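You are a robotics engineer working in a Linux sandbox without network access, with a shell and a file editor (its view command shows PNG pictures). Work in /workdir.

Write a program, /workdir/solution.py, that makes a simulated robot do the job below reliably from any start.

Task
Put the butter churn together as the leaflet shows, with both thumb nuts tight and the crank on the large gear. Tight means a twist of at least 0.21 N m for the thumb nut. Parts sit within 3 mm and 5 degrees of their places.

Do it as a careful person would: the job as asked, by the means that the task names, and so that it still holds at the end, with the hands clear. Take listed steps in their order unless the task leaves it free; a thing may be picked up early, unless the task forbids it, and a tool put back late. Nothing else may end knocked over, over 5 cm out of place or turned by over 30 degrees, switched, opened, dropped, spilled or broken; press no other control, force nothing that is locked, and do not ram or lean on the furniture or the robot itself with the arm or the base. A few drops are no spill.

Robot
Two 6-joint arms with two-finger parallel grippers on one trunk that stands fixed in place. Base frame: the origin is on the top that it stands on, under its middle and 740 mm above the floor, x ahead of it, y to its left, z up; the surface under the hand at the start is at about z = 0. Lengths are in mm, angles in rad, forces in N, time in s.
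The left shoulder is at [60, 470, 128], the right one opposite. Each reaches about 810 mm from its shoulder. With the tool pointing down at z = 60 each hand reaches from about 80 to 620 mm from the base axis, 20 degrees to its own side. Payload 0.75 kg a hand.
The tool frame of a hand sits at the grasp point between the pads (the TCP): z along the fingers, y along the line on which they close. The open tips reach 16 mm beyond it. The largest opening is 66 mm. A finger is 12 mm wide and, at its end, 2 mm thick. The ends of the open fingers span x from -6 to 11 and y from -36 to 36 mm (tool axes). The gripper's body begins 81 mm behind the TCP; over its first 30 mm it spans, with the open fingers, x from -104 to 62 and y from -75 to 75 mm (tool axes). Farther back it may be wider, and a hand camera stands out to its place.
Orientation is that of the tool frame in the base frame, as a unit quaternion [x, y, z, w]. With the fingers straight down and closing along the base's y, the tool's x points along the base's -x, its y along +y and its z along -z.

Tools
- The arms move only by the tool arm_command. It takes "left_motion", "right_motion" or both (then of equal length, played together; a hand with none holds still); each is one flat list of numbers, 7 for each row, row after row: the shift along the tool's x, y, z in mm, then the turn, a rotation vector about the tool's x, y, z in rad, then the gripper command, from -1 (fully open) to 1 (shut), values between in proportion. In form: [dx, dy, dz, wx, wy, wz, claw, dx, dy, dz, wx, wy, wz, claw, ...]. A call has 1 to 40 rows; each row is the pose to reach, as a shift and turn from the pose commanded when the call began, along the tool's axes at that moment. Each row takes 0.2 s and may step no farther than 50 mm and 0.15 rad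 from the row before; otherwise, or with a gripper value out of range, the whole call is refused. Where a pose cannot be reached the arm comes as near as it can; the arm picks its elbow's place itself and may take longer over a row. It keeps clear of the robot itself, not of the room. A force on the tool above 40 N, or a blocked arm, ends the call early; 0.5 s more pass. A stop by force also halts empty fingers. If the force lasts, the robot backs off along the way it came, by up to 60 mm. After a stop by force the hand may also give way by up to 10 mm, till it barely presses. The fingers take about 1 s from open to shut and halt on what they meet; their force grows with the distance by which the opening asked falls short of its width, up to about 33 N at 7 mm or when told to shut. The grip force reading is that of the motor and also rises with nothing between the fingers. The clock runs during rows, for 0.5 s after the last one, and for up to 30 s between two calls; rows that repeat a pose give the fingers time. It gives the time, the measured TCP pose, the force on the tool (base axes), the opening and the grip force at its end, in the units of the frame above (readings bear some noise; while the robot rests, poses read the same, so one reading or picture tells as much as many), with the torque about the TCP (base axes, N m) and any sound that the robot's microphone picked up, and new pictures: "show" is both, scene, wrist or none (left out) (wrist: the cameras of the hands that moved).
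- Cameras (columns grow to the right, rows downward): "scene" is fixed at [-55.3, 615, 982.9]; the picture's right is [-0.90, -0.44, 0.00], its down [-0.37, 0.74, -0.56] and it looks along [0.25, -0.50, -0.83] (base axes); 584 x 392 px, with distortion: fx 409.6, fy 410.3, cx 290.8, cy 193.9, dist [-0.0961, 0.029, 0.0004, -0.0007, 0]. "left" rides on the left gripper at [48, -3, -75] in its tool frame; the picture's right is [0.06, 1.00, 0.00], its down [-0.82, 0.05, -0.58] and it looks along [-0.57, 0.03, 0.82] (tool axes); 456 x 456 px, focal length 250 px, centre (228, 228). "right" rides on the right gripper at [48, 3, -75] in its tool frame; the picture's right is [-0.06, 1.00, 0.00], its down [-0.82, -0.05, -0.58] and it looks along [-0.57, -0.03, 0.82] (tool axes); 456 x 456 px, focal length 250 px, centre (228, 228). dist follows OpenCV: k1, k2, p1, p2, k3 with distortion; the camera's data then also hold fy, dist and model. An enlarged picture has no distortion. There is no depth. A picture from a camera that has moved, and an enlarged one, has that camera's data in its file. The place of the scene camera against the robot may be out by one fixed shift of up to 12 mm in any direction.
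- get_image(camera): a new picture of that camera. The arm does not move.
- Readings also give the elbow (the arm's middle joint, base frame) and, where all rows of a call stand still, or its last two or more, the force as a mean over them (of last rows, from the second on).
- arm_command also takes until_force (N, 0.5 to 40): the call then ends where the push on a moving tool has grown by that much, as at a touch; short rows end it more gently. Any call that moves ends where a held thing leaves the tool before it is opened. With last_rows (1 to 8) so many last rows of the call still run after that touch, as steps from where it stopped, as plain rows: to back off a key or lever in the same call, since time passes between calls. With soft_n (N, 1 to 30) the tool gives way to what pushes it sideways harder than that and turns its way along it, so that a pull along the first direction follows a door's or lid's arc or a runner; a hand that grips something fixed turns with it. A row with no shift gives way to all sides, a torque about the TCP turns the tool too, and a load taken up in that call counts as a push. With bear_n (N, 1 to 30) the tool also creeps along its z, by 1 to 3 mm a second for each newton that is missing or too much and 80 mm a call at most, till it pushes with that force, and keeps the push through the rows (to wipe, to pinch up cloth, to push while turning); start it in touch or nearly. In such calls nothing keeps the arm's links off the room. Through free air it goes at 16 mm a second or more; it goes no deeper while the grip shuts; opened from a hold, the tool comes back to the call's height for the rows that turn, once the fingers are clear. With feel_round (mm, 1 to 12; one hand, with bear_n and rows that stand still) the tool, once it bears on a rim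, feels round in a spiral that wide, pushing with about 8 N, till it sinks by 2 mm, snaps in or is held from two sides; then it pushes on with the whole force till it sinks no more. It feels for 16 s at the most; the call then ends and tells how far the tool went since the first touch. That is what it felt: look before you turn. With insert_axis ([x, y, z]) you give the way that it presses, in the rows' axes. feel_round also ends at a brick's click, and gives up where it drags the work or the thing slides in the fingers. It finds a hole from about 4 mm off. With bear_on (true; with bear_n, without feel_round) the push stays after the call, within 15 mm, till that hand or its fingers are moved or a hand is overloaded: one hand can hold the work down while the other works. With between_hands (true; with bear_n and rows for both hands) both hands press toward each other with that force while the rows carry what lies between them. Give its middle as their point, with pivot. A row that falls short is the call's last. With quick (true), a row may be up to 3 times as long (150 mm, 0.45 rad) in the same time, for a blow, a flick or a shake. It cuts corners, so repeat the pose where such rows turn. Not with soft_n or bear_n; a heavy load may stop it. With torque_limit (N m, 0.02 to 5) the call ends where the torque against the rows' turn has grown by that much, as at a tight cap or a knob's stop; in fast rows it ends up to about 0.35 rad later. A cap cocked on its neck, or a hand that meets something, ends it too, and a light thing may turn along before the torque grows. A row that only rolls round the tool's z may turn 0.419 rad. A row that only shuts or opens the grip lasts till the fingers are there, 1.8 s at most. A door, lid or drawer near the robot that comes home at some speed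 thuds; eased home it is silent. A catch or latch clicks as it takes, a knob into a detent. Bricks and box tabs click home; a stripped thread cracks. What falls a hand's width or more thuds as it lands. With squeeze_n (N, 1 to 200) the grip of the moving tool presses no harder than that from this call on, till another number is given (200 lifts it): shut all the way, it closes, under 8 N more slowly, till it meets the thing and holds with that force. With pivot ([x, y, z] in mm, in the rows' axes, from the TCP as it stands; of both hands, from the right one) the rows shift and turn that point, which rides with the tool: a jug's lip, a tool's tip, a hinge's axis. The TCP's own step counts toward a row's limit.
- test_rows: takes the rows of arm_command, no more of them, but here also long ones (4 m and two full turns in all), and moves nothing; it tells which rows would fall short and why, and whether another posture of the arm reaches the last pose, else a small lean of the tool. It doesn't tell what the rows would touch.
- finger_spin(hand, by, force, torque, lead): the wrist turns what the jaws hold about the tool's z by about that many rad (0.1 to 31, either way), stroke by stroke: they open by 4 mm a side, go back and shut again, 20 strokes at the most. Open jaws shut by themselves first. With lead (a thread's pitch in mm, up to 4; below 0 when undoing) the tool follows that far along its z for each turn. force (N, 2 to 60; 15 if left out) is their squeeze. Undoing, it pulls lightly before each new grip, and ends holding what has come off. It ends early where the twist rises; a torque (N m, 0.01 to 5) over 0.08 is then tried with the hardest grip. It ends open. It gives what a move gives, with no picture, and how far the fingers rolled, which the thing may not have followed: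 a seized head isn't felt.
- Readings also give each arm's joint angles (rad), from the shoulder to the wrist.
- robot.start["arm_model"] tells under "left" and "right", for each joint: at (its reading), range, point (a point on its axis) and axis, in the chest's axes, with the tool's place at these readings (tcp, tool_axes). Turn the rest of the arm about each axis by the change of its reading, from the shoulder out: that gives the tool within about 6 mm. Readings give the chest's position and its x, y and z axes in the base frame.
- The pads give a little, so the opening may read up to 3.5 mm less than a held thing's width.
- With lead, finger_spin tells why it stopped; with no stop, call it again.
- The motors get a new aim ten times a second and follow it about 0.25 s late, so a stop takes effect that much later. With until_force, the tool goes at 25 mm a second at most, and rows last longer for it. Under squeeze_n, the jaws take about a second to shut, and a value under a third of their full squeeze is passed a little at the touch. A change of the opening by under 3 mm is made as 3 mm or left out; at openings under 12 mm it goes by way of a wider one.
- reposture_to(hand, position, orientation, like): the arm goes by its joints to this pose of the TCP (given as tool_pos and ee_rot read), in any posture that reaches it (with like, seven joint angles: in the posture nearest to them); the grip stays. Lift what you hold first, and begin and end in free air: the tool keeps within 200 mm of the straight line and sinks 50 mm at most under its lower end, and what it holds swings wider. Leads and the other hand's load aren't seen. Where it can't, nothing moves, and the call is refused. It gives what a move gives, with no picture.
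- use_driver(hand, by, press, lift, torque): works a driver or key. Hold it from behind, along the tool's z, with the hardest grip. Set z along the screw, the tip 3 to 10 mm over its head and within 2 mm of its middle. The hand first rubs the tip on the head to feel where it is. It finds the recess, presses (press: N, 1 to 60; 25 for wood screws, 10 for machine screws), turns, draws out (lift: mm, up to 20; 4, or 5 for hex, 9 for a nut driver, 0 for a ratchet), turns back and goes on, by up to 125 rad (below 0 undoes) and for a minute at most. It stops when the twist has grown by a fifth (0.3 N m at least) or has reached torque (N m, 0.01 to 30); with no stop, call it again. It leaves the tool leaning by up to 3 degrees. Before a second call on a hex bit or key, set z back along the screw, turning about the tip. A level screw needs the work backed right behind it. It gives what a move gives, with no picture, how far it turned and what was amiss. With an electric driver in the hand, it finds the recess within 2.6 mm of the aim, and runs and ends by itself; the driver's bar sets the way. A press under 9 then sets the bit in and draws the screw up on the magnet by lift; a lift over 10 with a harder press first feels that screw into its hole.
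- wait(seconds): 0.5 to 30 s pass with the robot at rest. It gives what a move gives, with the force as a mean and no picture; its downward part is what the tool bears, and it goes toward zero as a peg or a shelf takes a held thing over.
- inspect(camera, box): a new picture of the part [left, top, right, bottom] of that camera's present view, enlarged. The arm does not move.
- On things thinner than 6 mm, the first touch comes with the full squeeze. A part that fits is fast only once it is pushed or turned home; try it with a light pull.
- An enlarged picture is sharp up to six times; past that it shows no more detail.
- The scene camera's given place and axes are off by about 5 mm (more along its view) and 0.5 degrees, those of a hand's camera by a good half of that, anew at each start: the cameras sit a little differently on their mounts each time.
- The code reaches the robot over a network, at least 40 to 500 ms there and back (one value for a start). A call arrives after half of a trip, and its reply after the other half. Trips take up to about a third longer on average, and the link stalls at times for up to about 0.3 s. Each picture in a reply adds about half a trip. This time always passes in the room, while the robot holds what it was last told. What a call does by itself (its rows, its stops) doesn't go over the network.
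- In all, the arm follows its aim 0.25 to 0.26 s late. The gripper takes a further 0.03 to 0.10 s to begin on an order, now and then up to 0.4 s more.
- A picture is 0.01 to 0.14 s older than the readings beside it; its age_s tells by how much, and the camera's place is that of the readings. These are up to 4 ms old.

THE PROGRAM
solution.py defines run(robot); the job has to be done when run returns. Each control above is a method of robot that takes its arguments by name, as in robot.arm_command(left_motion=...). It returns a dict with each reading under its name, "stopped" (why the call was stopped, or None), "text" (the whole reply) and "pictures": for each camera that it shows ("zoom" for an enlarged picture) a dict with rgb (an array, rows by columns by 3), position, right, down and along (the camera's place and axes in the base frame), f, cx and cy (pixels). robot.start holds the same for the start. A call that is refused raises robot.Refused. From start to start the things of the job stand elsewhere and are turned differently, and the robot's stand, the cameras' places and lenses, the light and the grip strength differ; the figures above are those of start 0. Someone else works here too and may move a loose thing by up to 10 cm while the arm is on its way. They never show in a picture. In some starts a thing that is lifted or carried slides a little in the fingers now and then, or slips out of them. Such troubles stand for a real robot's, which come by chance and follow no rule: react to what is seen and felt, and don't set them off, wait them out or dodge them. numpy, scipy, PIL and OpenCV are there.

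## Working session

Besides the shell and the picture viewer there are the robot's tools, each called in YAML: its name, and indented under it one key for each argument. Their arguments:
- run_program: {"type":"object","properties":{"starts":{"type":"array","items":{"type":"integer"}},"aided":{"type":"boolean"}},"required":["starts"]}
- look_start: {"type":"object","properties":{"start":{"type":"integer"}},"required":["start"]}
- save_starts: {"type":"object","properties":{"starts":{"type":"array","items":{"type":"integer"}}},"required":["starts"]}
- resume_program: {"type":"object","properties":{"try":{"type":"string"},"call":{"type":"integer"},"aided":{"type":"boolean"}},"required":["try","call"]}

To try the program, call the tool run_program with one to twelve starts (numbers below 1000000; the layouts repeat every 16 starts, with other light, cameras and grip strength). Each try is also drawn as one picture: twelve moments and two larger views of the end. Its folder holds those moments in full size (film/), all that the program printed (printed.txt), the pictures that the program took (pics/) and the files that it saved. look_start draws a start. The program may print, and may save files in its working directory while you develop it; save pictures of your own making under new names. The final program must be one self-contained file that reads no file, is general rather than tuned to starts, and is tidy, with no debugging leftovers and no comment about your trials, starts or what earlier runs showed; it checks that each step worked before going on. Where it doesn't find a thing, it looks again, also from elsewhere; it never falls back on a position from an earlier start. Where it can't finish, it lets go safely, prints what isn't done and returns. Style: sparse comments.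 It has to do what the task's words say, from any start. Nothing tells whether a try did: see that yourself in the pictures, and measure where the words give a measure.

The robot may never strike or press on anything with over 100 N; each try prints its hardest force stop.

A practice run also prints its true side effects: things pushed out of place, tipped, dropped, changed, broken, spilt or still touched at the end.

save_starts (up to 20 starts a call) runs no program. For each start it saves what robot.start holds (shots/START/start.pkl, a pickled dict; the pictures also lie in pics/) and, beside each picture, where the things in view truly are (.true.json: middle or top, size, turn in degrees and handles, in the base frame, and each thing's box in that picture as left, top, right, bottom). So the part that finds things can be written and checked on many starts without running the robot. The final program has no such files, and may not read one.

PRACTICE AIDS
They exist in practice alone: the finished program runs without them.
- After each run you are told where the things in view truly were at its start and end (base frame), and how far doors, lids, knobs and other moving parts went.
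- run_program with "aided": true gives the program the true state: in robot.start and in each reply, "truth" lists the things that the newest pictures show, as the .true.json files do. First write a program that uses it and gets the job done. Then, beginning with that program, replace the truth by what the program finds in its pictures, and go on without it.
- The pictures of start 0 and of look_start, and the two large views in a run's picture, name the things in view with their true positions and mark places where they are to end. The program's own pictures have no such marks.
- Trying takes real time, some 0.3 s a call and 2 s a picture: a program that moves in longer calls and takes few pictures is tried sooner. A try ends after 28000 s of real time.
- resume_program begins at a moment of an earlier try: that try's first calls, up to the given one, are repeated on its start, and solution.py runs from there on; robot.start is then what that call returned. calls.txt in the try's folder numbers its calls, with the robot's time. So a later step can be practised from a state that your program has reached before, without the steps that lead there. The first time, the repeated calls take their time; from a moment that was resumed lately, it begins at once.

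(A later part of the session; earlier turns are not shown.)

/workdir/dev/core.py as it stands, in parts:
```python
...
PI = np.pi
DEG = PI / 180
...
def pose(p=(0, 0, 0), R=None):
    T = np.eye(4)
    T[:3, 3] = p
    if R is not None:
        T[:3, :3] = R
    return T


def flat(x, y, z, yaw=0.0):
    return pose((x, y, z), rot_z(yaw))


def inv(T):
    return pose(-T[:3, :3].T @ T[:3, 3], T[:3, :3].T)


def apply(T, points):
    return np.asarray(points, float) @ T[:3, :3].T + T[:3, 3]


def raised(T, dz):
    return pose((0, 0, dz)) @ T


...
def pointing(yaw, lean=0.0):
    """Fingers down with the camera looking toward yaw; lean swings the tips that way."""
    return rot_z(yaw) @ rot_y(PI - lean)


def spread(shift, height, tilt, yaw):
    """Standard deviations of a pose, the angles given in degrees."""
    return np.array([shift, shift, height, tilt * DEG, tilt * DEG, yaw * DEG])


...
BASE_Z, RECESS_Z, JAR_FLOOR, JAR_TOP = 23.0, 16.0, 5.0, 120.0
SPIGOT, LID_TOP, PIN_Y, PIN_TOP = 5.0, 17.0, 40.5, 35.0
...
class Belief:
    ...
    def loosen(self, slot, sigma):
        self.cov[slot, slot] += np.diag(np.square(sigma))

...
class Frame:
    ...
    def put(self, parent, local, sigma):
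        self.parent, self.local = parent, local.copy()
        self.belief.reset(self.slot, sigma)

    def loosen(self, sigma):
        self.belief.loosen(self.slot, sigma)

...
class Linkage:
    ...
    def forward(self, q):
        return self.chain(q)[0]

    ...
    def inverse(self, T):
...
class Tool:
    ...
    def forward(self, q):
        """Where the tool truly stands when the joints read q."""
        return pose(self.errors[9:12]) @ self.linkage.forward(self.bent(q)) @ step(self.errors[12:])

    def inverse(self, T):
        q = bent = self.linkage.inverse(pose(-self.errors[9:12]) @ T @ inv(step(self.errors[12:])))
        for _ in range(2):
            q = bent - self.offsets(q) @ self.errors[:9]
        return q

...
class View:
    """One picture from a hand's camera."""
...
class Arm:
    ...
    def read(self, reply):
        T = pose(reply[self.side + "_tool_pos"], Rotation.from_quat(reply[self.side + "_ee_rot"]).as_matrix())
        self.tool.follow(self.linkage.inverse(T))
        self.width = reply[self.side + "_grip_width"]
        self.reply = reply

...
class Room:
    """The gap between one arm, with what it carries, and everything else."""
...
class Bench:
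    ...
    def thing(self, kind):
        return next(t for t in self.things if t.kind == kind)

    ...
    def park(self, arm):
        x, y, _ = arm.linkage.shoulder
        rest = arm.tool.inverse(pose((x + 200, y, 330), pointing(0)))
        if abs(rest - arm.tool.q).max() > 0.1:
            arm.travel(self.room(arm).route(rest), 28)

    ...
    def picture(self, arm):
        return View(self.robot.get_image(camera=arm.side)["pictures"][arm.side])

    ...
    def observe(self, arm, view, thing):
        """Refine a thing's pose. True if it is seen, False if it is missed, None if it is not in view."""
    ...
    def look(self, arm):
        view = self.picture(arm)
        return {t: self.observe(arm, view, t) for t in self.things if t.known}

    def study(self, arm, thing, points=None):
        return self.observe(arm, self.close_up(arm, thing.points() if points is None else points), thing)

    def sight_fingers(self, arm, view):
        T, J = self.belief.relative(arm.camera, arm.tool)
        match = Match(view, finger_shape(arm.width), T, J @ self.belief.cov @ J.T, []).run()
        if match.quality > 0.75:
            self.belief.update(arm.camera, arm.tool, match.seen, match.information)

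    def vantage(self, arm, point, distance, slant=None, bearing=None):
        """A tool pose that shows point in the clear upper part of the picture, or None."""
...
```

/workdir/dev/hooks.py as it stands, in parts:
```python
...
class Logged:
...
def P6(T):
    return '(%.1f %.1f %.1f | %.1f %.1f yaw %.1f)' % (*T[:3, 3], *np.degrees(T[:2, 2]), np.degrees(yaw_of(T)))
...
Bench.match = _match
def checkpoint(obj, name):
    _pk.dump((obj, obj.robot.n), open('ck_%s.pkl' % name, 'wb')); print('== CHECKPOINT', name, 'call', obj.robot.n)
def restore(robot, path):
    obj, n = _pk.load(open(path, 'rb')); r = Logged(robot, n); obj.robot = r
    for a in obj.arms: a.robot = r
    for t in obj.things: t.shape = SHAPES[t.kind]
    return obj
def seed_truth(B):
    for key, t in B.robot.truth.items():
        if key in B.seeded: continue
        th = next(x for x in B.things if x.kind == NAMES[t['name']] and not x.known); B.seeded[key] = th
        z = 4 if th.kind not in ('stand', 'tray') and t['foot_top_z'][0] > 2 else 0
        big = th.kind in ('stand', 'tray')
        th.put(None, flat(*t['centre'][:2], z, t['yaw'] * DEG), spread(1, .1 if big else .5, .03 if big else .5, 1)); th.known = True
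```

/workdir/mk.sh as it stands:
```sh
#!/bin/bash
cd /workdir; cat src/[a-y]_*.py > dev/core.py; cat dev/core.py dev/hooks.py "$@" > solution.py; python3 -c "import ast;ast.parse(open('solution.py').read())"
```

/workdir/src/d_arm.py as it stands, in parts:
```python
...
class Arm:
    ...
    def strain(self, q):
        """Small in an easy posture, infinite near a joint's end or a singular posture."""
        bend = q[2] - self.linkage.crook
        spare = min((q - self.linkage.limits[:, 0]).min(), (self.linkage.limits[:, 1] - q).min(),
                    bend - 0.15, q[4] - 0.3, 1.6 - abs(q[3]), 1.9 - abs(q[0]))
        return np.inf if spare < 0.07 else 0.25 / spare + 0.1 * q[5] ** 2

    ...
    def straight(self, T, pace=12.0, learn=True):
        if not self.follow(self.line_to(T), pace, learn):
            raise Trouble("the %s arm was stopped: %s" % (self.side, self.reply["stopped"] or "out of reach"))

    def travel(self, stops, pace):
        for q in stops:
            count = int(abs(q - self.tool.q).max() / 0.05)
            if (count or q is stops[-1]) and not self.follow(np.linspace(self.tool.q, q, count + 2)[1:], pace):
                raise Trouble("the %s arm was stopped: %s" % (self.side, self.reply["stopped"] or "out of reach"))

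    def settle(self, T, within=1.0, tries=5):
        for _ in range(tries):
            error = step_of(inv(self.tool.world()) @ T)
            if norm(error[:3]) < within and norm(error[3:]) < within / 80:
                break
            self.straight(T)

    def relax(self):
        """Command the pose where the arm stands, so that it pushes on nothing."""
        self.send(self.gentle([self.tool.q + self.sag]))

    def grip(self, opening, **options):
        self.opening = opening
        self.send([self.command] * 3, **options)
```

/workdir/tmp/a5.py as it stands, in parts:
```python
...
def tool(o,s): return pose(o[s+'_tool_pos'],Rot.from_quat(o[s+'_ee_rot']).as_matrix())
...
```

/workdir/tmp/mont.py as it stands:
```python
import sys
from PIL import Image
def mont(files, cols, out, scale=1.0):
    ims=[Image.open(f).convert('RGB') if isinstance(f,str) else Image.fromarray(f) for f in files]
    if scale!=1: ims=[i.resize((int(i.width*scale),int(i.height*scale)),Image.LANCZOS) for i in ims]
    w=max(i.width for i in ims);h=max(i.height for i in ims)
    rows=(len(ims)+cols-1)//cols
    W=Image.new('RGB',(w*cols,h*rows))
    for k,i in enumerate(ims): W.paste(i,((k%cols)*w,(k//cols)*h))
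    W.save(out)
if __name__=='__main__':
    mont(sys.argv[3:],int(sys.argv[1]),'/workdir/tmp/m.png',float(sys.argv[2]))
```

```bash
cd /workdir; python3 - <<'E'
p='dev/hooks.py'; s=open(p).read()
s=s.replace("def checkpoint(obj, name):","""import sys as _sys, types as _ty
def _module():
    m = _ty.ModuleType('churn'); _sys.modules['churn'] = m
    for k, v in list(globals().items()):
        if isinstance(v, type) and v.__module__ in (__name__, 'churn'): v.__module__ = 'churn'; setattr(m, k, v)
def checkpoint(obj, name):
    _module()""")
s=s.replace("def restore(robot, path):\n","def restore(robot, path):\n    _module()\n")
open(p,'w').write(s)
E
cat runs/010_start0/printed.txt | cut -c1-150 | head -70; ls runs/010_start0; python3 tmp/mont.py 2 0.8 $(ls runs/010_start0/ov*.jpg | head -4)
```

```text
<run_path> /workdir/runs/010_start0 True
at (285.5 185.1 338.4 | 5.2 -8.6 yaw -58.4) want (288.4 182.5 334.5 | 5.0 -8.6 yaw -60.0) sag [ -3.73   5.61 -11.02   7.22   6.97  -6.82]
    7 see l stand f250 n391 q0.97 m0.71 [-19.92   7.4   -3.62] [ 0.35  2.99 -0.2 ]
    7 see l tray f250 n59 q1.00 m0.81 [-0.03 -2.   -0.39] [-0.01  0.08 -0.44]
    7 see l tray f250 n36 q0.97 m0.78 [0.47 1.89 0.11] [ 0.01  0.01 -0.38]
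    7 see l lid f250 n103 q0.93 m0.67 [-0.06 -0.53  0.26] [-0.2   0.24 -0.1 ]
    7 see l small gear f250 n44 q0.80 m0.24 [-0.52  0.13 -0.16] [-0.03 -0.03  0.05]
[-1.3  -0.15 -0.29  2.52 -1.48 -0.74 -0.01 -0.   -0.  ] [-1.76 -1.25 -0.58] 0.413530759
at (257.4 424.2 331.3 | 9.3 0.0 yaw -0.1) want (252.7 426.3 334.5 | 9.9 0.0 yaw 0.0) sag [-28.95   9.63 -10.27  15.91   8.22 -21.  ]
    10 see l stand f250 n40 q1.00 m0.76 [ 1.23 -1.34  2.61] [-0.25 -0.03 -0.02]
    10 see l tray f250 n212 q0.97 m0.81 [-0.96 -0.99 -0.05] [ 0.2  -0.07 -0.22]
    10 see l jar f250 n250 q0.79 m0.49 [1.08 1.67 0.22] [-0.18  0.3  -0.06]
    10 see l dasher f250 n128 q0.97 m0.63 [ 0.29 -1.18  0.13] [ 0.38 -0.03 -0.37]
[-1.45 -0.11  0.06  2.53 -1.45 -0.9  -0.24 -0.01 -0.01] [-1.2  -1.79  0.38] 0.3771313949999999
at (259.1 -132.9 314.7 | 9.5 17.1 yaw 61.7) want (262.6 -130.0 311.9 | 9.8 17.0 yaw 60.0) sag [-0.02 -3.52 -1.53  2.22 -2.36  2.9 ]
    15 see r stand f250 n455 q0.95 m0.67 [-11.28 -22.84 -15.41] [-2.53  2.06  0.63]
    15 see r tray f250 n93 q1.00 m0.84 [3.02 0.84 0.74] [ 0.01 -0.11  0.13]
    15 see r tray f250 n60 q1.00 m0.67 [-0.09 -1.06 -0.28] [-0.06 -0.02  0.15]
    15 see r jar f250 n136 q0.82 m0.53 [-0.13  0.09  0.21] [-0.01  0.06 -0.01]
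    15 see r lid f250 n78 q1.00 m0.81 [ 1.19 -0.19  0.73] [-0.26 -0.16 -0.01]
[ 1.11 -0.51 -0.17 -0.71 -2.62  1.72 -0.02 -0.   -0.  ] [-2.35  0.48 -1.53] 0.427409076
at (259.5 -302.9 329.7 | 8.2 4.5 yaw 27.3) want (256.5 -305.6 333.4 | 8.6 5.0 yaw 30.0) sag [ 1.18  2.09 -2.85  2.28 -1.72  1.09]
    18 see r stand f250 n196 q0.86 m0.64 [2.23 0.44 0.46] [ 0.03 -0.1  -0.13]
    18 see r tray f250 n193 q0.88 m0.70 [-0.23 -1.01  1.28] [ 0.18 -0.11 -0.01]
    18 see r lid f250 n181 q0.96 m0.74 [ 0.26 -0.61  0.1 ] [0.09 0.14 0.28]
    18 see r nut f250 n46 q1.00 m0.81 [1.01 0.14 0.1 ] [-0.03  0.06  0.02]
    18 see r small gear f250 n70 q0.90 m0.43 [-0.04  0.2   0.04] [-0.03 -0.02 -0.03]
    18 see r large gear f250 n140 q0.91 m0.29 [-0.12  0.33 -0.01] [ 0.06 -0.    0.12]
[ 0.68 -0.16 -0.33 -0.47 -2.68  1.31 -0.2  -0.13 -0.08] [-4.44 -0.4  -2.87] 0.4085209810000001
at (154.8 -338.3 330.1 | 4.4 7.6 yaw 60.6) want (151.0 -340.8 333.5 | 5.0 8.6 yaw 60.0) sag [-7.21 10.39 -7.39  1.52  0.31 -4.54]
    21 see r stand f250 n274 q0.93 m0.66 [ 0.88 -1.18 -2.04] [-0.17  0.05 -0.04]
    21 see r tray f250 n135 q0.79 m0.66 [-0.24 -0.77  0.11] [ 0.01 -0.   -0.05]
    21 see r tray f250 n68 q0.81 m0.63 [-0.03 -0.79  0.23] [-0.    0.03  0.1 ]
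    21 see r jar f250 n112 q0.79 m0.54 [-0.08 -0.23  0.16] [ 0.02 -0.01  0.02]
    21 see r dasher f250 n65 q0.63 m0.43 [-0.66  0.56  0.07] [-0.15 -0.09  0.07]
    21 see r lid f250 n122 q0.93 m0.68 [-0.05 -0.32  0.95] [-0.08  0.18  0.09]
    21 see r nut f250 n39 q0.97 m0.81 [ 0.27 -0.09  0.06] [ 0.02 -0.01  0.01]
    21 see r small gear f250 n62 q0.94 m0.30 [0.08 0.09 0.  ] [-0.01 -0.03  0.1 ]
    21 see r large gear f250 n116 q0.87 m0.24 [ 0.03  0.03 -0.09] [ 0.05  0.04 -0.02]
    21 see r crank f250 n88 q0.90 m0.65 [ 1.29  0.35 -0.05] [-0.06  0.04 -0.01]
[ 0.54 -0.14 -0.32 -0.33 -2.62  1.23 -0.11 -0.12 -0.08] [-4.8  -0.16 -2.07] 0.4183849049999999
stand True (303.2 27.3 0.0 | 0.0 0.0 yaw 6.1)
tray True (366.8 -241.2 -0.0 | -0.0 0.0 yaw -89.8)
tray True (388.0 432.6 -0.0 | -0.0 -0.0 yaw -89.4)
jar True (444.8 377.8 4.2 | 0.1 -0.3 yaw -89.0)
dasher True (311.6 460.9 4.1 | 0.1 -0.2 yaw 51.7)
lid True (441.3 -281.5 4.8 | -0.2 0.4 yaw 81.1)
nut True (475.0 462.0 4.0 | 0.0 0.0 yaw -84.0)
nut True (279.3 -348.2 4.1 | 0.0 -0.0 yaw -24.0)
small gear True (338.1 -224.7 4.0 | 0.0 0.1 yaw -89.9)
large gear True (298.1 -164.8 4.0 | -0.1 -0.0 yaw -90.0)
crank True (154.0 -281.2 0.0 | 0.1 0.0 yaw -26.0)
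Traceback (most recent call last):
  File "solution.py", line 1043, in run
    checkpoint(B, 'survey')
    ~~~~~~~~~~^^^^^^^^^^^^^
  File "solution.py", line 1014, in checkpoint
    _pk.dump((obj, obj.robot.n), open('ck_%s.pkl' % name, 'wb')); print('== CHECKPOINT', name, 'call', obj.robot.n)
    ~~~~~~~~^^^^^^^^^^^^^^^^^^^^^^^^^^^^^^^^^^^^^^^^^^^^^^^^^^^^
_pickle.PicklingError: Can't pickle <class '<run_path>.Bench'>: import of module '<run_path>' failed
calls.txt
ck_survey.pkl
film
film.png
ov0007.jpg
ov0010.jpg
ov0015.jpg
ov0018.jpg
ov0021.jpg
pics
printed.txt
solution.py
```

View /workdir/tmp/m.png

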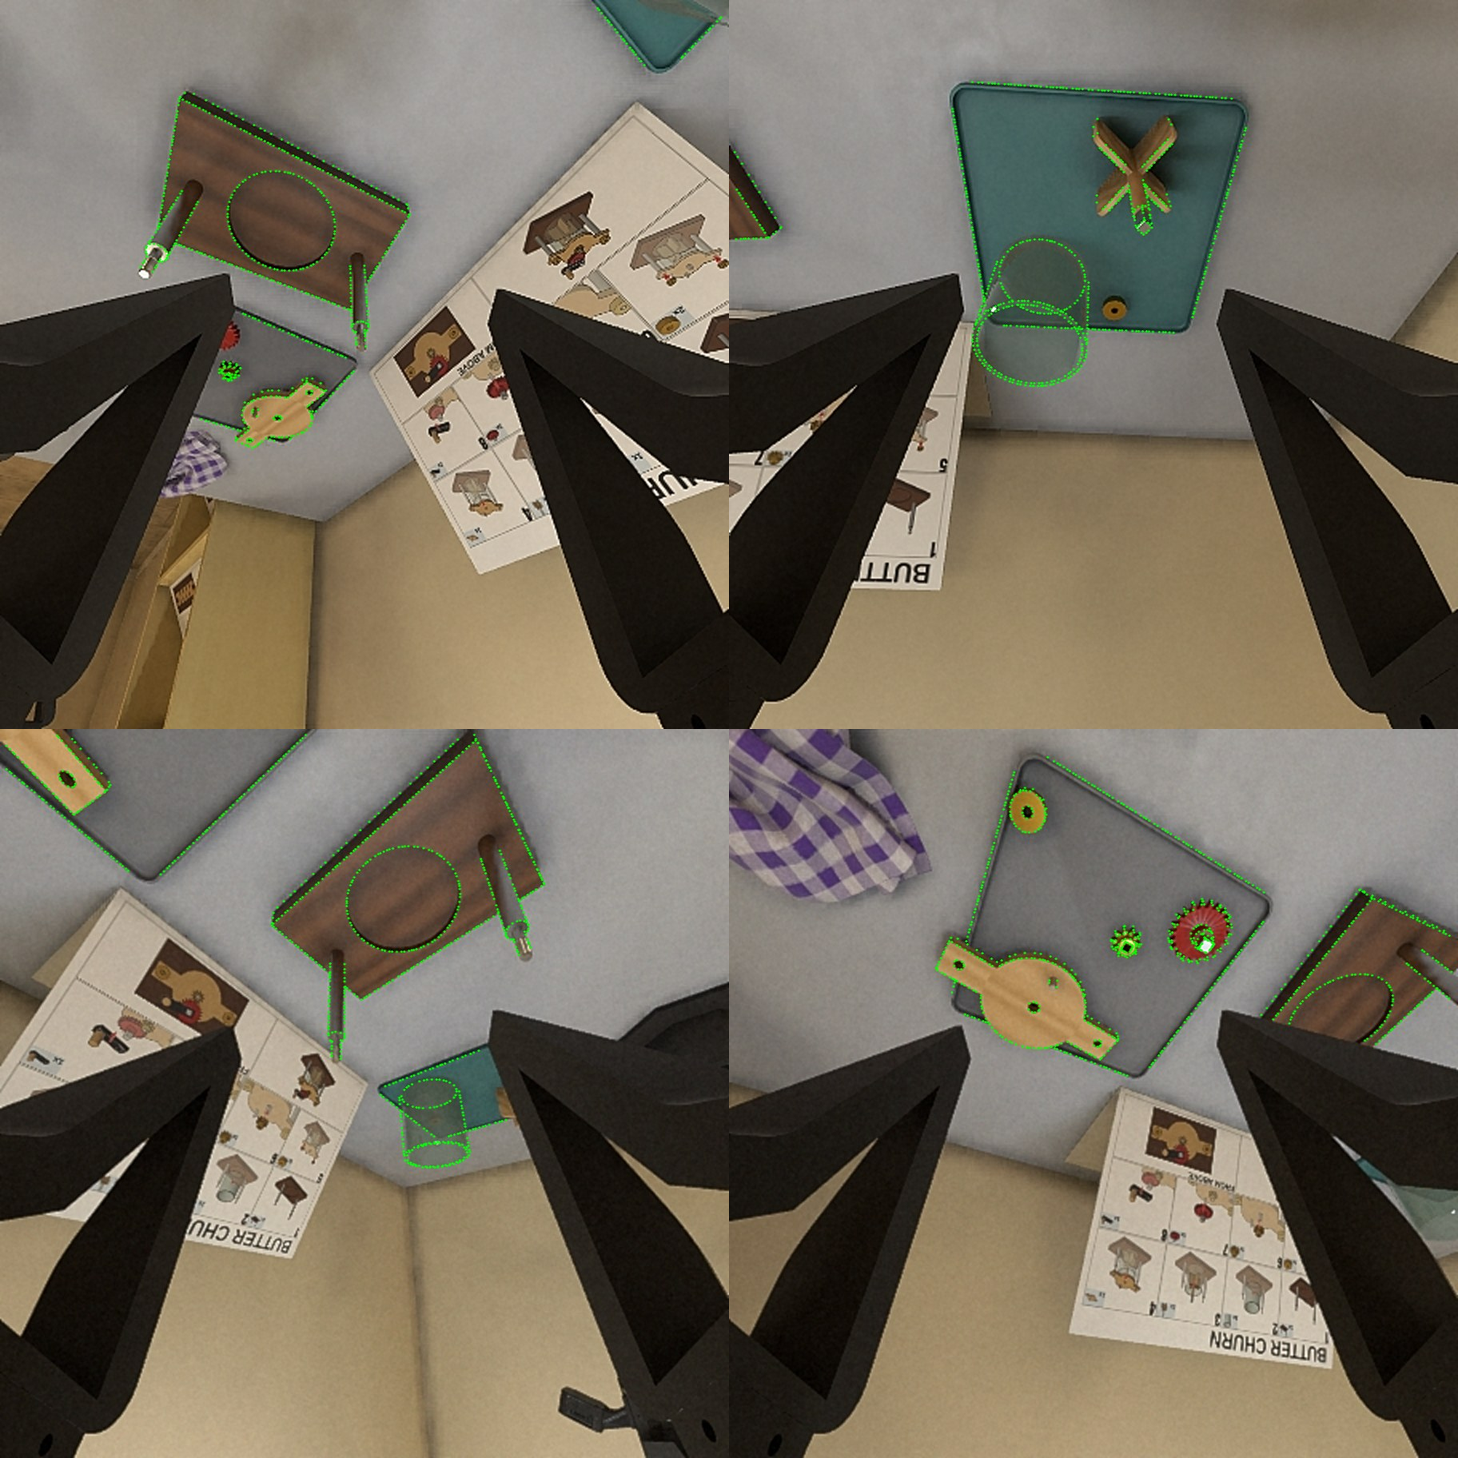

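```bash
cd /workdir; cat > src/h_handling.py <<'E'


# ---------------------------------------------------------------- picking and placing

class Hold:
    """Where the fingertips go on a part, and at which turns about the upright they may close."""

    def __init__(self, point, width, turns=None, spare=14.0, pad=2.5):
        self.point, self.width, self.opening, self.pad = np.array(point, float), width, width + spare, pad
        self.turns = np.arange(24) * PI / 12 if turns is None else turns

    def grasps(self, lean):
        """Poses of the tool in the part's frame."""
        for yaw in self.turns:
            R = pointing(yaw, lean)
            yield pose(self.point + (0, 0, 5 * abs(np.sin(lean))) - R @ (self.pad, 0, 16), R)


HOLDS = {
    "jar": [Hold((50 * np.cos(a), 50 * np.sin(a), JAR_TOP - 24), 4, (a - PI / 2, a + PI / 2), 22)
            for a in np.arange(16) * PI / 8],
    "dasher": [Hold((0, 0, 103), 11.8, spare=18)],
    "lid": [Hold((0, PIN_Y, LID_TOP + 2.5), 8, (PI / 2,), 18)],
    "nut": [Hold((0, 0, 4), 27.2, np.arange(12) * PI / 6 + PI / 12, pad=0)],
    "small gear": [Hold((0, 0, 11), 17.6)],
    "large gear": [Hold((0, 0, 11.5), 19)],
    "crank": [Hold((-14, 0, 2), 22, (0, PI))],
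}


class Seat:
    """A place for a part: its mating point goes to spot on base, after sliding down by entry."""

    def __init__(self, base, spot, entry, turns=None, mate=(0, 0, 0)):
        self.base, self.spot, self.entry, self.mate = base, pose(spot), entry, pose(mate)
        self.turns = np.arange(24) * PI / 12 if turns is None else turns

    def local(self, yaw):
        return self.spot @ flat(0, 0, 0, yaw) @ inv(self.mate)

    def world(self, yaw, lift=0.0):
        return (self.base.world() if self.base else np.eye(4)) @ raised(self.local(yaw), lift)


class Hands(Bench):
    HOVER = 50.0

    def placing(self, room, grasp, seat):
        """The easiest turn at which a part held by grasp goes to its seat, and its cost."""
        def cost(yaw):
            above = room.cost(seat.world(yaw, seat.entry + 12) @ grasp, 4)
            return above if above == np.inf else above + room.arm.strain(room.arm.tool.inverse(seat.world(yaw) @ grasp))
        return min((cost(yaw), yaw) for yaw in seat.turns)

    def plan(self, arm, part, seat):
        """The cheapest hold and grasp with which one arm takes a part to its seat."""
        options = []
        for hold in HOLDS[part.kind]:
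            if not options or hold.opening != options[-1][1].opening:
                room = Room(arm, self.things, hold.opening)
            for lean in np.array([0, 12, -12, 24, -24, 36]) * DEG:
                for grasp in hold.grasps(lean):
                    T = part.world() @ grasp
                    options.append((room.cost(T) + arm.strain(arm.tool.inverse(raised(T, 30))) + 15 * lean ** 2, hold, grasp))
        best = (np.inf, None, None)
        for cost, hold, grasp in sorted(options, key=lambda o: o[0]):
            if cost + 1 >= best[0]:
                break
            if seat:
                cost += self.placing(Room(arm, self.things, hold.opening, part, inv(grasp)), grasp, seat)[0]
            if cost < best[0]:
                best = (cost, hold, grasp)
        return best

    def pick(self, arm, part, hold, grasp):
        arm.grip(hold.opening)
        depth = part.shape.height - hold.point[2]
        self.travel(arm, raised(part.world() @ grasp, self.HOVER))
        self.look(arm)
        self.study(arm, part)
        arm.straight(raised(part.world() @ grasp, depth + 6))
        arm.settle(raised(part.world() @ grasp, depth + 6), 1.5)
        self.study(arm, part)
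        arm.straight(raised(part.world() @ grasp, 2))
        arm.settle(part.world() @ grasp, 1.0)
        arm.relax()
        arm.grip(0)
        local = inv(arm.tool.world()) @ part.world()
        local[1, 3] -= apply(local, hold.point)[1]
        part.put(arm.tool, local, spread(1.5, 1.5, 3, 4))
        arm.held = part
        arm.straight(raised(arm.tool.world(), 30), 8)
        self.study(arm, part)

    def release(self, arm, part, base, opening):
        arm.relax()
        arm.grip(opening)
        part.put(base, inv(base.world()) @ part.world() if base else part.world(), spread(1, 1, 1, 2))
        arm.held = None
E
python3 - <<'E'
p='/workdir/src/d_arm.py'; s=open(p).read()
s=s.replace('''    def relax(self):''','''    def zero(self):
        """Have the commanded pose set outright, since rows only tell how it changes."""
        q, T = self.tool.q, self.linkage.forward(self.tool.q)
        self.read(self.robot.reposture_to(hand=self.side, position=T[:3, 3].tolist(),
                                          orientation=Rotation.from_matrix(T[:3, :3]).as_quat().tolist()))
        self.command, self.sag = q, np.zeros(6)

    def relax(self):''')
open(p,'w').write(s)
E
cat > dev/survey0.py <<'E'
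def survey0(robot, cls):
    B = cls(Logged(robot)); B.seeded = {}
    seed_truth(B)
    for arm in B.arms: B.sight_fingers(arm, View(robot.start['pictures'][arm.side]))
    for arm in B.arms:
        B.park(arm); q = arm.tool.q; arm.zero(); print('zero', (arm.tool.q - q) * 1000)
    for arm, pts in zip(B.arms, ([(340, 100), (350, 430)], [(340, 0), (340, -260), (200, -260)])):
        for p in pts:
            T = B.vantage(arm, np.array([*p, 0.]), 430)
            B.travel(arm, T); print('at', P6(arm.tool.world()), 'want', P6(T), 'sag', arm.sag * 1000)
            v = B.picture(arm); seed_truth(B)
            for t in B.things:
                if t.known: B.observe(arm, v, t)
    return B
def st(arm, t=''):
    r = arm.reply
    print('  [%s] %d' % (t, arm.robot.n), P6(arm.tool.world()), 'w', arm.width, 'gf', r[arm.side + '_grip_force'], 'F', r[arm.side + '_force'], 'sag', (arm.sag * 1000).round(0), 'held', P6(arm.held.world()) if arm.held else None)
E
cat > dev/e6.py <<'E'
def run(robot):
    B = survey0(robot, Hands); checkpoint(B, 'survey')
    stand, jar, dasher = B.thing('stand'), B.thing('jar'), B.thing('dasher')
    arm = B.arms[0]
    for part, seat in ((jar, Seat(stand, (0, 0, RECESS_Z), 7)), (dasher, Seat(stand, (0, 0, RECESS_Z + JAR_FLOOR), 115))):
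        t0 = _tm.process_time(); c, hold, grasp = B.plan(arm, part, seat); print('plan', c, P6(grasp), _tm.process_time() - t0)
        B.pick(arm, part, hold, grasp); st(arm, 'picked'); print('in hand', P6(inv(part.local)), 'meant', P6(grasp))
        c, yaw = B.placing(B.room(arm), inv(part.local), seat); print(c, yaw)
        at = lambda lift: seat.world(yaw, lift) @ inv(part.local)
        B.travel(arm, at(seat.entry + 12)); st(arm, 'above')
        part.loosen(spread(1, 1, 1, 1)); B.look(arm); arm.settle(at(seat.entry + 4), .7); B.look(arm); arm.settle(at(seat.entry + 4), .7); st(arm, 'aimed')
        for lift in ([2, -2, -6] if part is jar else [10, 2, -2, -6]):
            arm.straight(at(lift), 8, lift > 0); st(arm, 'down %d' % lift)
        B.look(arm)
        B.release(arm, part, stand, hold.opening); st(arm, 'released')
        arm.straight(raised(arm.tool.world(), 60)); B.look(arm); print(P6(part.local))
        B.travel(arm, B.vantage(arm, apply(stand.world(), (0, 0, 80)), 280, 30 * DEG)); B.look(arm); B.study(arm, part); print(P6(part.local))
        checkpoint(B, part.kind)
E
./mk.sh dev/survey0.py dev/e6.py
```

```text
(no output)
```

run_program:
  starts: [0]
  aided: true

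```text
start 0: the program ran to its end; ended at 172 s after 119 calls; force stops 0; side effects: none; picture: runs/011_start0/film.png
truly, at the start (base frame, mm): churn stand middle [304.0, 27.0, 82.0], turned 6.0 degrees; churn jar middle [444.0, 378.0, 64.0], turned -89.0 degrees; churn dasher middle [311.0, 461.0, 77.0], turned 52.0 degrees; churn lid middle [441.0, -282.0, 22.0], turned 81.0 degrees; small gear middle [338.0, -225.0, 14.0], turned -90.0 degrees; large gear middle [298.0, -165.0, 22.0], turned -90.0 degrees; churn crank middle [153.0, -281.0, 22.0], turned -26.0 degrees; thumb nut middle [475.0, 462.0, 12.0], turned -84.0 degrees; thumb nut middle [279.0, -348.0, 12.0], turned -24.0 degrees; churn leaflet middle [613.0, 80.0, 133.0], turned -90.0 degrees; grey prep tray middle [368.0, -240.0, 6.0], turned -90.0 degrees; teal prep tray middle [389.0, 432.0, 6.0], turned -89.0 degrees
truly, at the end (base frame, mm): churn stand middle [304.0, 27.0, 82.0], turned 6.0 degrees; churn jar middle [304.0, 26.0, 76.0], turned -125.0 degrees; churn dasher middle [302.0, 26.0, 95.0], turned 6.0 degrees; churn lid middle [441.0, -282.0, 22.0], turned 81.0 degrees; small gear middle [338.0, -225.0, 14.0], turned -90.0 degrees; large gear middle [298.0, -165.0, 22.0], turned -90.0 degrees; churn crank middle [153.0, -281.0, 22.0], turned -26.0 degrees; thumb nut middle [475.0, 462.0, 12.0], turned -84.0 degrees; thumb nut middle [279.0, -348.0, 12.0], turned -24.0 degrees; napkin middle [326.0, -534.0, 18.0], its own corners [[304.0, -535.0, 1.0], [259.0, -607.0, 1.0], [353.0, -536.0, 1.0], [361.0, -410.0, 3.0]], 23% lying open; churn leaflet middle [613.0, 80.0, 133.0], turned -90.0 degrees; grey prep tray middle [368.0, -240.0, 6.0], turned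 -90.0 degrees; teal prep tray middle [389.0, 432.0, 6.0], turned -89.0 degrees
.22 -0.04  0.16] [ 0.05 -0.07 -0.09]
  [aimed] 106 (302.9 25.9 264.7 | 7.7 -10.7 yaw -55.0) w 10.8 gf 33.2 F [4.9, -9.2, 3.3] sag [ -1. -19.  -8.   0.   1.   0.] held (302.9 24.6 141.9 | 0.0 0.6 yaw 6.1)
  [down 10] 107 (303.6 26.7 153.7 | 7.8 -10.4 yaw -52.4) w 10.8 gf 33.0 F [0.6, -2.8, 2.7] sag [ -1. -17. -12.   1.   8.  -1.] held (303.9 26.1 31.0 | -0.1 0.2 yaw 6.1)
  [down 2] 108 (305.0 27.5 144.6 | 7.9 -9.8 yaw -48.9) w 10.8 gf 33.7 F [-0.6, 1.3, 1.2] sag [ -2. -20. -10.  -1.   6.   2.] held (305.2 28.1 21.9 | -0.1 -0.3 yaw 6.6)
  [down -2] 109 (302.3 26.9 143.8 | 7.6 -10.3 yaw -53.4) w 10.8 gf 33.6 F [5.8, -8.7, 0.2] sag [ -2. -20. -10.  -1.   6.   2.] held (302.1 26.5 21.0 | 0.1 0.1 yaw 5.9)
  [down -6] 110 (302.5 25.1 143.8 | 8.1 -10.6 yaw -51.4) w 10.8 gf 33.0 F [1.8, -3.3, 13.0] sag [ -2. -20. -10.  -1.   6.   2.] held (303.3 24.1 21.0 | -0.4 0.4 yaw 6.0)
    111 see l stand f250 n347 q0.94 m0.60 [0.28 1.02 0.18] [ 0.13 -0.05  0.08]
    111 see l jar f250 n325 q0.95 m0.72 [-0.09 -0.16 -0.02] [-0.12  0.    0.26]
    111 see l dasher f250 n330 q0.76 m0.48 [-0.23  0.33 -0.17] [-0.54 -0.25  0.07]
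    111 see l lid f250 n38 q1.00 m0.69 [-0.17  0.24  0.19] [-0.02  0.01 -0.05]
  [released] 113 (301.6 24.9 144.1 | 7.9 -10.5 yaw -51.9) w 29.7 gf 0.0 F [1.0, -3.5, -0.3] sag [ -2. -20. -10.  -1.   6.   2.] held None
    115 see l stand f250 n446 q0.91 m0.57 [-0.38 -0.07  0.24] [-0.02  0.02 -0.01]
    115 see l tray f250 n92 q0.93 m0.70 [-0.3   0.37 -0.24] [0.01 0.02 0.08]
    115 see l jar f250 n464 q0.96 m0.69 [ 0.05 -0.06 -0.01] [-0.03  0.03  0.03]
    115 see l dasher f250 n255 q0.94 m0.56 [-0.62  1.91  0.05] [ 0.49  0.2  -0.  ]
    115 see l lid f250 n88 q0.98 m0.72 [-0.2   0.25  0.29] [-0.04  0.02 -0.04]
    115 see l large gear f250 n61 q0.93 m0.33 [ 0.01 -0.05  0.01] [-0.01 -0.03  0.01]
(-2.3 -0.8 21.1 | -0.0 -0.0 yaw -0.1)
    118 see l stand f250 n450 q0.95 m0.63 [-0.15 -0.54 -0.17] [-0.06 -0.02 -0.13]
    118 see l tray f250 n74 q0.99 m0.71 [-0.21  0.18 -0.36] [-0.    0.03  0.04]
    118 see l jar f250 n273 q0.90 m0.54 [-0.06  0.01  0.13] [-0.01 -0.04  0.01]
    118 see l dasher f250 n171 q0.96 m0.60 [ 0.07  0.09 -0.36] [-0.05  0.08 -0.04]
    118 see l lid f250 n96 q0.97 m0.68 [-0.13  0.2   0.06] [-0.03  0.01 -0.05]
    118 see l large gear f250 n31 q0.97 m0.15 [-0.01 -0.01 -0.03] [ 0.01 -0.01 -0.  ]
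    119 see l dasher f658 n443 q0.93 m0.70 [-0.01  0.28 -0.21] [0.33 0.14 0.02]
(-2.2 -0.6 20.6 | 0.1 -0.2 yaw -0.1)
== CHECKPOINT dasher call 119
```

```bash
cd /workdir; grep -v "see l tray\|see l lid\|see l small\|see l large\|see r " runs/011_start0/printed.txt | cut -c1-220 | head -90; ls runs/011_start0/*.jpg
```

```text
zero [-3.37  3.05 -1.12  2.06  2.07 -2.66]
zero [-0.45  1.92  0.38 -0.02 -0.29 -0.47]
at (287.8 186.7 336.1 | 5.1 -8.1 yaw -55.6) want (288.4 182.5 334.5 | 5.0 -8.6 yaw -60.0) sag [  0.17 -11.75  -8.18  -1.91  -1.74  -0.39]
    9 see l stand f250 n392 q0.94 m0.72 [-19.62   7.61  -3.17] [ 0.4   3.01 -0.1 ]
at (257.6 421.1 331.4 | 9.5 -0.5 yaw -4.7) want (252.7 426.3 334.5 | 9.9 0.0 yaw 0.0) sag [-1.3  -3.93 -7.29 -0.66 -1.07  0.37]
    12 see l stand f250 n50 q1.00 m0.76 [ 0.42 -1.11  1.48] [-0.17 -0.01 -0.02]
    12 see l jar f250 n249 q0.78 m0.51 [1.2  1.65 0.18] [-0.19  0.28 -0.06]
    12 see l dasher f250 n128 q0.96 m0.63 [ 0.29 -1.13  0.16] [ 0.44 -0.02 -0.29]
at (260.9 -132.6 312.3 | 9.4 16.6 yaw 61.9) want (262.6 -130.0 311.9 | 9.8 17.0 yaw 60.0) sag [ -2.14 -11.71  -5.74   2.25  -1.99  -1.75]
at (258.4 -301.6 330.0 | 8.0 4.8 yaw 32.0) want (256.5 -305.6 333.4 | 8.6 5.0 yaw 30.0) sag [ 0.05 -7.7  -7.21  2.74 -3.07 -1.99]
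at (154.5 -337.9 331.1 | 4.5 7.9 yaw 60.7) want (151.0 -340.9 333.5 | 5.0 8.6 yaw 60.0) sag [-0.14 -1.55 -8.01 -0.27 -2.44 -1.5 ]
== CHECKPOINT survey call 23
plan 1.9874582162126184 (-50.0 2.5 112.0 | 0.0 0.0 yaw 0.0) 0.29686170600000006
    29 see l jar f250 n525 q0.93 m0.63 [0.91 0.53 0.41] [-0.02 -0.28  0.01]
    29 see l nut f250 n56 q0.96 m0.79 [0.19 0.99 0.15] [ 0.07  0.03 -0.  ]
    30 see l jar f399 n529 q0.96 m0.67 [0.07 0.05 0.1 ] [-0.07 -0.07 -0.18]
    34 see l jar f355 n482 q0.92 m0.71 [-0.11  0.05  0.36] [-0.09  0.03  0.04]
    44 see l jar f289 n409 q0.68 m0.51 [-3.66 -2.24 -0.97] [-0.86  1.68 -5.48]
  [picked] 44 (443.3 427.2 140.6 | -1.1 0.3 yaw -35.0) w 4.5 gf 33.3 F [1.1, -0.7, -10.0] sag [ -1. -19. -15.  -1.  -2.  -0.] held (437.7 381.0 28.9 | 1.7 -1.8 yaw -94.1)
in hand (-49.8 -1.2 110.3 | 1.5 0.8 yaw -40.2) meant (-50.0 2.5 112.0 | 0.0 0.0 yaw 0.0)
1.0491174412797024 3.926990816987241
  [above] 47 (335.5 64.9 146.7 | 0.6 -1.8 yaw -111.6) w 4.5 gf 32.6 F [0.0, -1.0, -1.3] sag [  2. -23. -16.  -6.   4.  -3.] held (306.5 25.3 36.1 | -0.9 0.2 yaw -129.4)
    48 see l stand f250 n431 q0.93 m0.55 [0.47 1.85 1.44] [ 0.11 -0.07 -0.01]
    48 see l jar f250 n401 q0.88 m0.61 [0.91 2.01 0.8 ] [ 0.97 -0.38  0.3 ]
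    54 see l stand f250 n398 q0.87 m0.54 [-0.03  0.06  0.06] [ 0.13 -0.06 -0.01]
    54 see l jar f250 n401 q0.91 m0.62 [-0.05  0.01 -0.01] [ 0.02  0.04 -0.43]
  [aimed] 57 (333.5 67.0 137.0 | -0.5 -0.7 yaw 145.3) w 4.5 gf 32.3 F [2.7, -3.5, -3.5] sag [  0. -28. -12.  -5.  -1.  -1.] held (303.6 27.4 27.0 | -0.2 -0.1 yaw -129.0)
  [down 2] 58 (334.4 66.6 128.7 | -0.6 -1.1 yaw 156.6) w 4.5 gf 33.2 F [0.7, -0.8, -1.2] sag [ -0. -27. -12.  -4.   0.  -2.] held (304.4 26.0 19.1 | -0.1 0.4 yaw -128.7)
  [down -2] 59 (334.2 66.3 125.6 | -0.3 -1.0 yaw 177.5) w 4.5 gf 33.0 F [-0.6, 0.7, 3.3] sag [ -0. -27. -12.  -4.   0.  -2.] held (304.8 26.0 15.7 | -0.4 0.2 yaw -128.6)
  [down -6] 60 (334.6 66.5 125.6 | -0.6 -1.5 yaw 169.1) w 4.5 gf 32.9 F [-0.3, -0.2, 9.3] sag [ -0. -27. -12.  -4.   0.  -2.] held (304.6 25.3 16.3 | -0.1 0.7 yaw -128.8)
    61 see l stand f250 n403 q0.89 m0.56 [-0.23  0.26  0.08] [ 0.11  0.01 -0.01]
    61 see l jar f250 n249 q0.74 m0.60 [ 0.02  0.02 -0.1 ] [-0.05  0.05  2.46]
  [released] 63 (333.9 65.7 125.9 | -0.7 -1.7 yaw 166.9) w 25.5 gf 0.0 F [5.2, -6.3, 0.2] sag [ -0. -27. -12.  -4.   0.  -2.] held None
    65 see l stand f250 n522 q0.93 m0.61 [-0.08  0.21  0.25] [ 0.09 -0.04  0.04]
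    65 see l jar f250 n406 q0.98 m0.72 [-2.16 -1.57 -1.52] [-0.48  0.69  0.01]
(0.4 -0.9 15.2 | 0.1 0.2 yaw -132.3)
    68 see l stand f250 n492 q0.96 m0.64 [-0.11 -0.02 -0.57] [ 0.   -0.01 -0.08]
    68 see l jar f250 n270 q0.88 m0.57 [-0.2   0.04  0.31] [ 0.06 -0.02 -0.15]
    69 see l jar f556 n461 q0.96 m0.65 [-0.28 -0.15  0.39] [-0.03  0.09 -0.2 ]
(0.6 -0.6 15.5 | -0.0 0.1 yaw -132.5)
== CHECKPOINT jar call 69
plan 2.74627173837976 (-0.4 0.8 120.2 | 6.0 -10.3 yaw -60.0) 0.41478246999999957
    73 see l dasher f250 n268 q0.94 m0.66 [-0.28  0.41 -0.43] [-0.03  0.22  0.06]
    73 see l nut f250 n38 q0.95 m0.73 [-0.21 -0.05 -0.62] [-0.01 -0.    0.05]
    74 see l dasher f506 n444 q0.93 m0.73 [ 0.02  0.03 -0.35] [ 0.06  0.07 -0.03]
    81 see l dasher f495 n436 q0.88 m0.72 [-0.37  0.1  -0.41] [-0.05  0.13  0.01]
    91 see l dasher f350 n393 q0.92 m0.73 [-0.59 -0.48  0.41] [-0.1   0.31 -0.05]
  [picked] 91 (309.9 462.7 156.5 | 12.3 -1.8 yaw -8.2) w 10.8 gf 33.6 F [0.2, 0.1, -5.2] sag [ -4.  -2. -10.  -1.  -3.  -4.] held (308.8 462.2 33.9 | 0.5 0.2 yaw 51.8)
in hand (0.1 0.0 122.6 | 6.6 -11.0 yaw -57.7) meant (-0.4 0.8 120.2 | 6.0 -10.3 yaw -60.0)
1.1021304947756694 0.0
  [above] 94 (304.1 23.3 272.5 | 7.7 -10.9 yaw -55.8) w 10.8 gf 32.6 F [7.1, -13.0, 5.7] sag [ -2. -19.  -7.   4.  -2.   4.] held (303.9 21.7 149.9 | 0.1 0.7 yaw 6.1)
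    95 see l stand f250 n201 q0.94 m0.67 [-0.23  0.56  0.31] [ 0.14 -0.04  0.04]
    95 see l jar f250 n177 q0.98 m0.75 [ 0.02 -0.02  0.04] [0.01 0.03 0.  ]
    95 see l dasher f250 n325 q0.91 m0.64 [ 0.06 -0.01 -0.13] [ 0.06 -0.    0.06]
    95 see l crank f250 n80 q0.99 m0.77 [-0.81 -0.3   0.97] [ 0.07 -0.04 -0.11]
    101 see l stand f250 n219 q0.93 m0.64 [ 0.2  -0.41  0.01] [ 0.04 -0.06 -0.06]
    101 see l jar f250 n209 q1.00 m0.74 [ 0.01  0.05 -0.05] [-0.04  0.01 -0.  ]
    101 see l dasher f250 n325 q0.91 m0.63 [0.04 0.03 0.04] [-0.01 -0.04 -0.02]
    101 see l crank f250 n52 q0.98 m0.78 [-0.22 -0.04  0.16] [ 0.05 -0.07 -0.09]
  [aimed] 106 (302.9 25.9 264.7 | 7.7 -10.7 yaw -55.0) w 10.8 gf 33.2 F [4.9, -9.2, 3.3] sag [ -1. -19.  -8.   0.   1.   0.] held (302.9 24.6 141.9 | 0.0 0.6 yaw 6.1)
  [down 10] 107 (303.6 26.7 153.7 | 7.8 -10.4 yaw -52.4) w 10.8 gf 33.0 F [0.6, -2.8, 2.7] sag [ -1. -17. -12.   1.   8.  -1.] held (303.9 26.1 31.0 | -0.1 0.2 yaw 6.1)
  [down 2] 108 (305.0 27.5 144.6 | 7.9 -9.8 yaw -48.9) w 10.8 gf 33.7 F [-0.6, 1.3, 1.2] sag [ -2. -20. -10.  -1.   6.   2.] held (305.2 28.1 21.9 | -0.1 -0.3 yaw 6.6)
  [down -2] 109 (302.3 26.9 143.8 | 7.6 -10.3 yaw -53.4) w 10.8 gf 33.6 F [5.8, -8.7, 0.2] sag [ -2. -20. -10.  -1.   6.   2.] held (302.1 26.5 21.0 | 0.1 0.1 yaw 5.9)
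  [down -6] 110 (302.5 25.1 143.8 | 8.1 -10.6 yaw -51.4) w 10.8 gf 33.0 F [1.8, -3.3, 13.0] sag [ -2. -20. -10.  -1.   6.   2.] held (303.3 24.1 21.0 | -0.4 0.4 yaw 6.0)
    111 see l stand f250 n347 q0.94 m0.60 [0.28 1.02 0.18] [ 0.13 -0.05  0.08]
    111 see l jar f250 n325 q0.95 m0.72 [-0.09 -0.16 -0.02] [-0.12  0.    0.26]
    111 see l dasher f250 n330 q0.76 m0.48 [-0.23  0.33 -0.17] [-0.54 -0.25  0.07]
  [released] 113 (301.6 24.9 144.1 | 7.9 -10.5 yaw -51.9) w 29.7 gf 0.0 F [1.0, -3.5, -0.3] sag [ -2. -20. -10.  -1.   6.   2.] held None
    115 see l stand f250 n446 q0.91 m0.57 [-0.38 -0.07  0.24] [-0.02  0.02 -0.01]
    115 see l jar f250 n464 q0.96 m0.69 [ 0.05 -0.06 -0.01] [-0.03  0.03  0.03]
    115 see l dasher f250 n255 q0.94 m0.56 [-0.62  1.91  0.05] [ 0.49  0.2  -0.  ]
(-2.3 -0.8 21.1 | -0.0 -0.0 yaw -0.1)
    118 see l stand f250 n450 q0.95 m0.63 [-0.15 -0.54 -0.17] [-0.06 -0.02 -0.13]
    118 see l jar f250 n273 q0.90 m0.54 [-0.06  0.01  0.13] [-0.01 -0.04  0.01]
    118 see l dasher f250 n171 q0.96 m0.60 [ 0.07  0.09 -0.36] [-0.05  0.08 -0.04]
    119 see l dasher f658 n443 q0.93 m0.70 [-0.01  0.28 -0.21] [0.33 0.14 0.02]
(-2.2 -0.6 20.6 | 0.1 -0.2 yaw -0.1)
== CHECKPOINT dasher call 119
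runs/011_start0/ov0009.jpg
runs/011_start0/ov0012.jpg
runs/011_start0/ov0017.jpg
runs/011_start0/ov0020.jpg
runs/011_start0/ov0023.jpg
runs/011_start0/ov0029.jpg
runs/011_start0/ov0030.jpg
runs/011_start0/ov0034.jpg
runs/011_start0/ov0044.jpg
runs/011_start0/ov0048.jpg
runs/011_start0/ov0054.jpg
runs/011_start0/ov0061.jpg
runs/011_start0/ov0065.jpg
runs/011_start0/ov0068.jpg
runs/011_start0/ov0069.jpg
runs/011_start0/ov0073.jpg
runs/011_start0/ov0074.jpg
runs/011_start0/ov0081.jpg
runs/011_start0/ov0091.jpg
runs/011_start0/ov0095.jpg
runs/011_start0/ov0101.jpg
runs/011_start0/ov0111.jpg
runs/011_start0/ov0115.jpg
runs/011_start0/ov0118.jpg
runs/011_start0/ov0119.jpg
```

View /workdir/runs/011_start0/film.png

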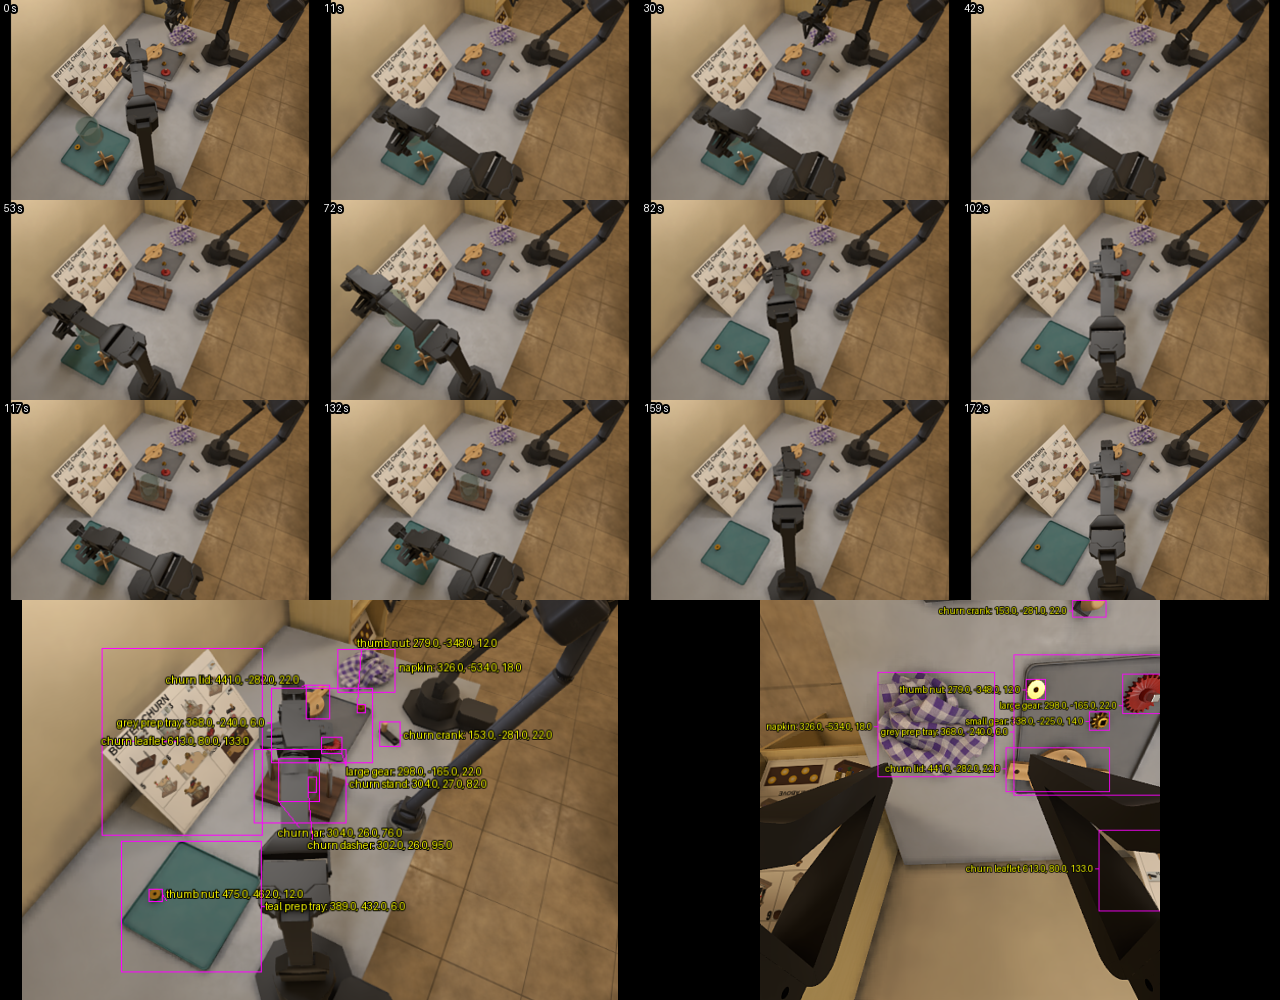

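```bash
cd /workdir; python3 tmp/mont.py 3 0.55 runs/011_start0/ov00{34,44,54,65,91}.jpg runs/011_start0/ov0{101,111,115,119}.jpg
```

```text
(no output)
```

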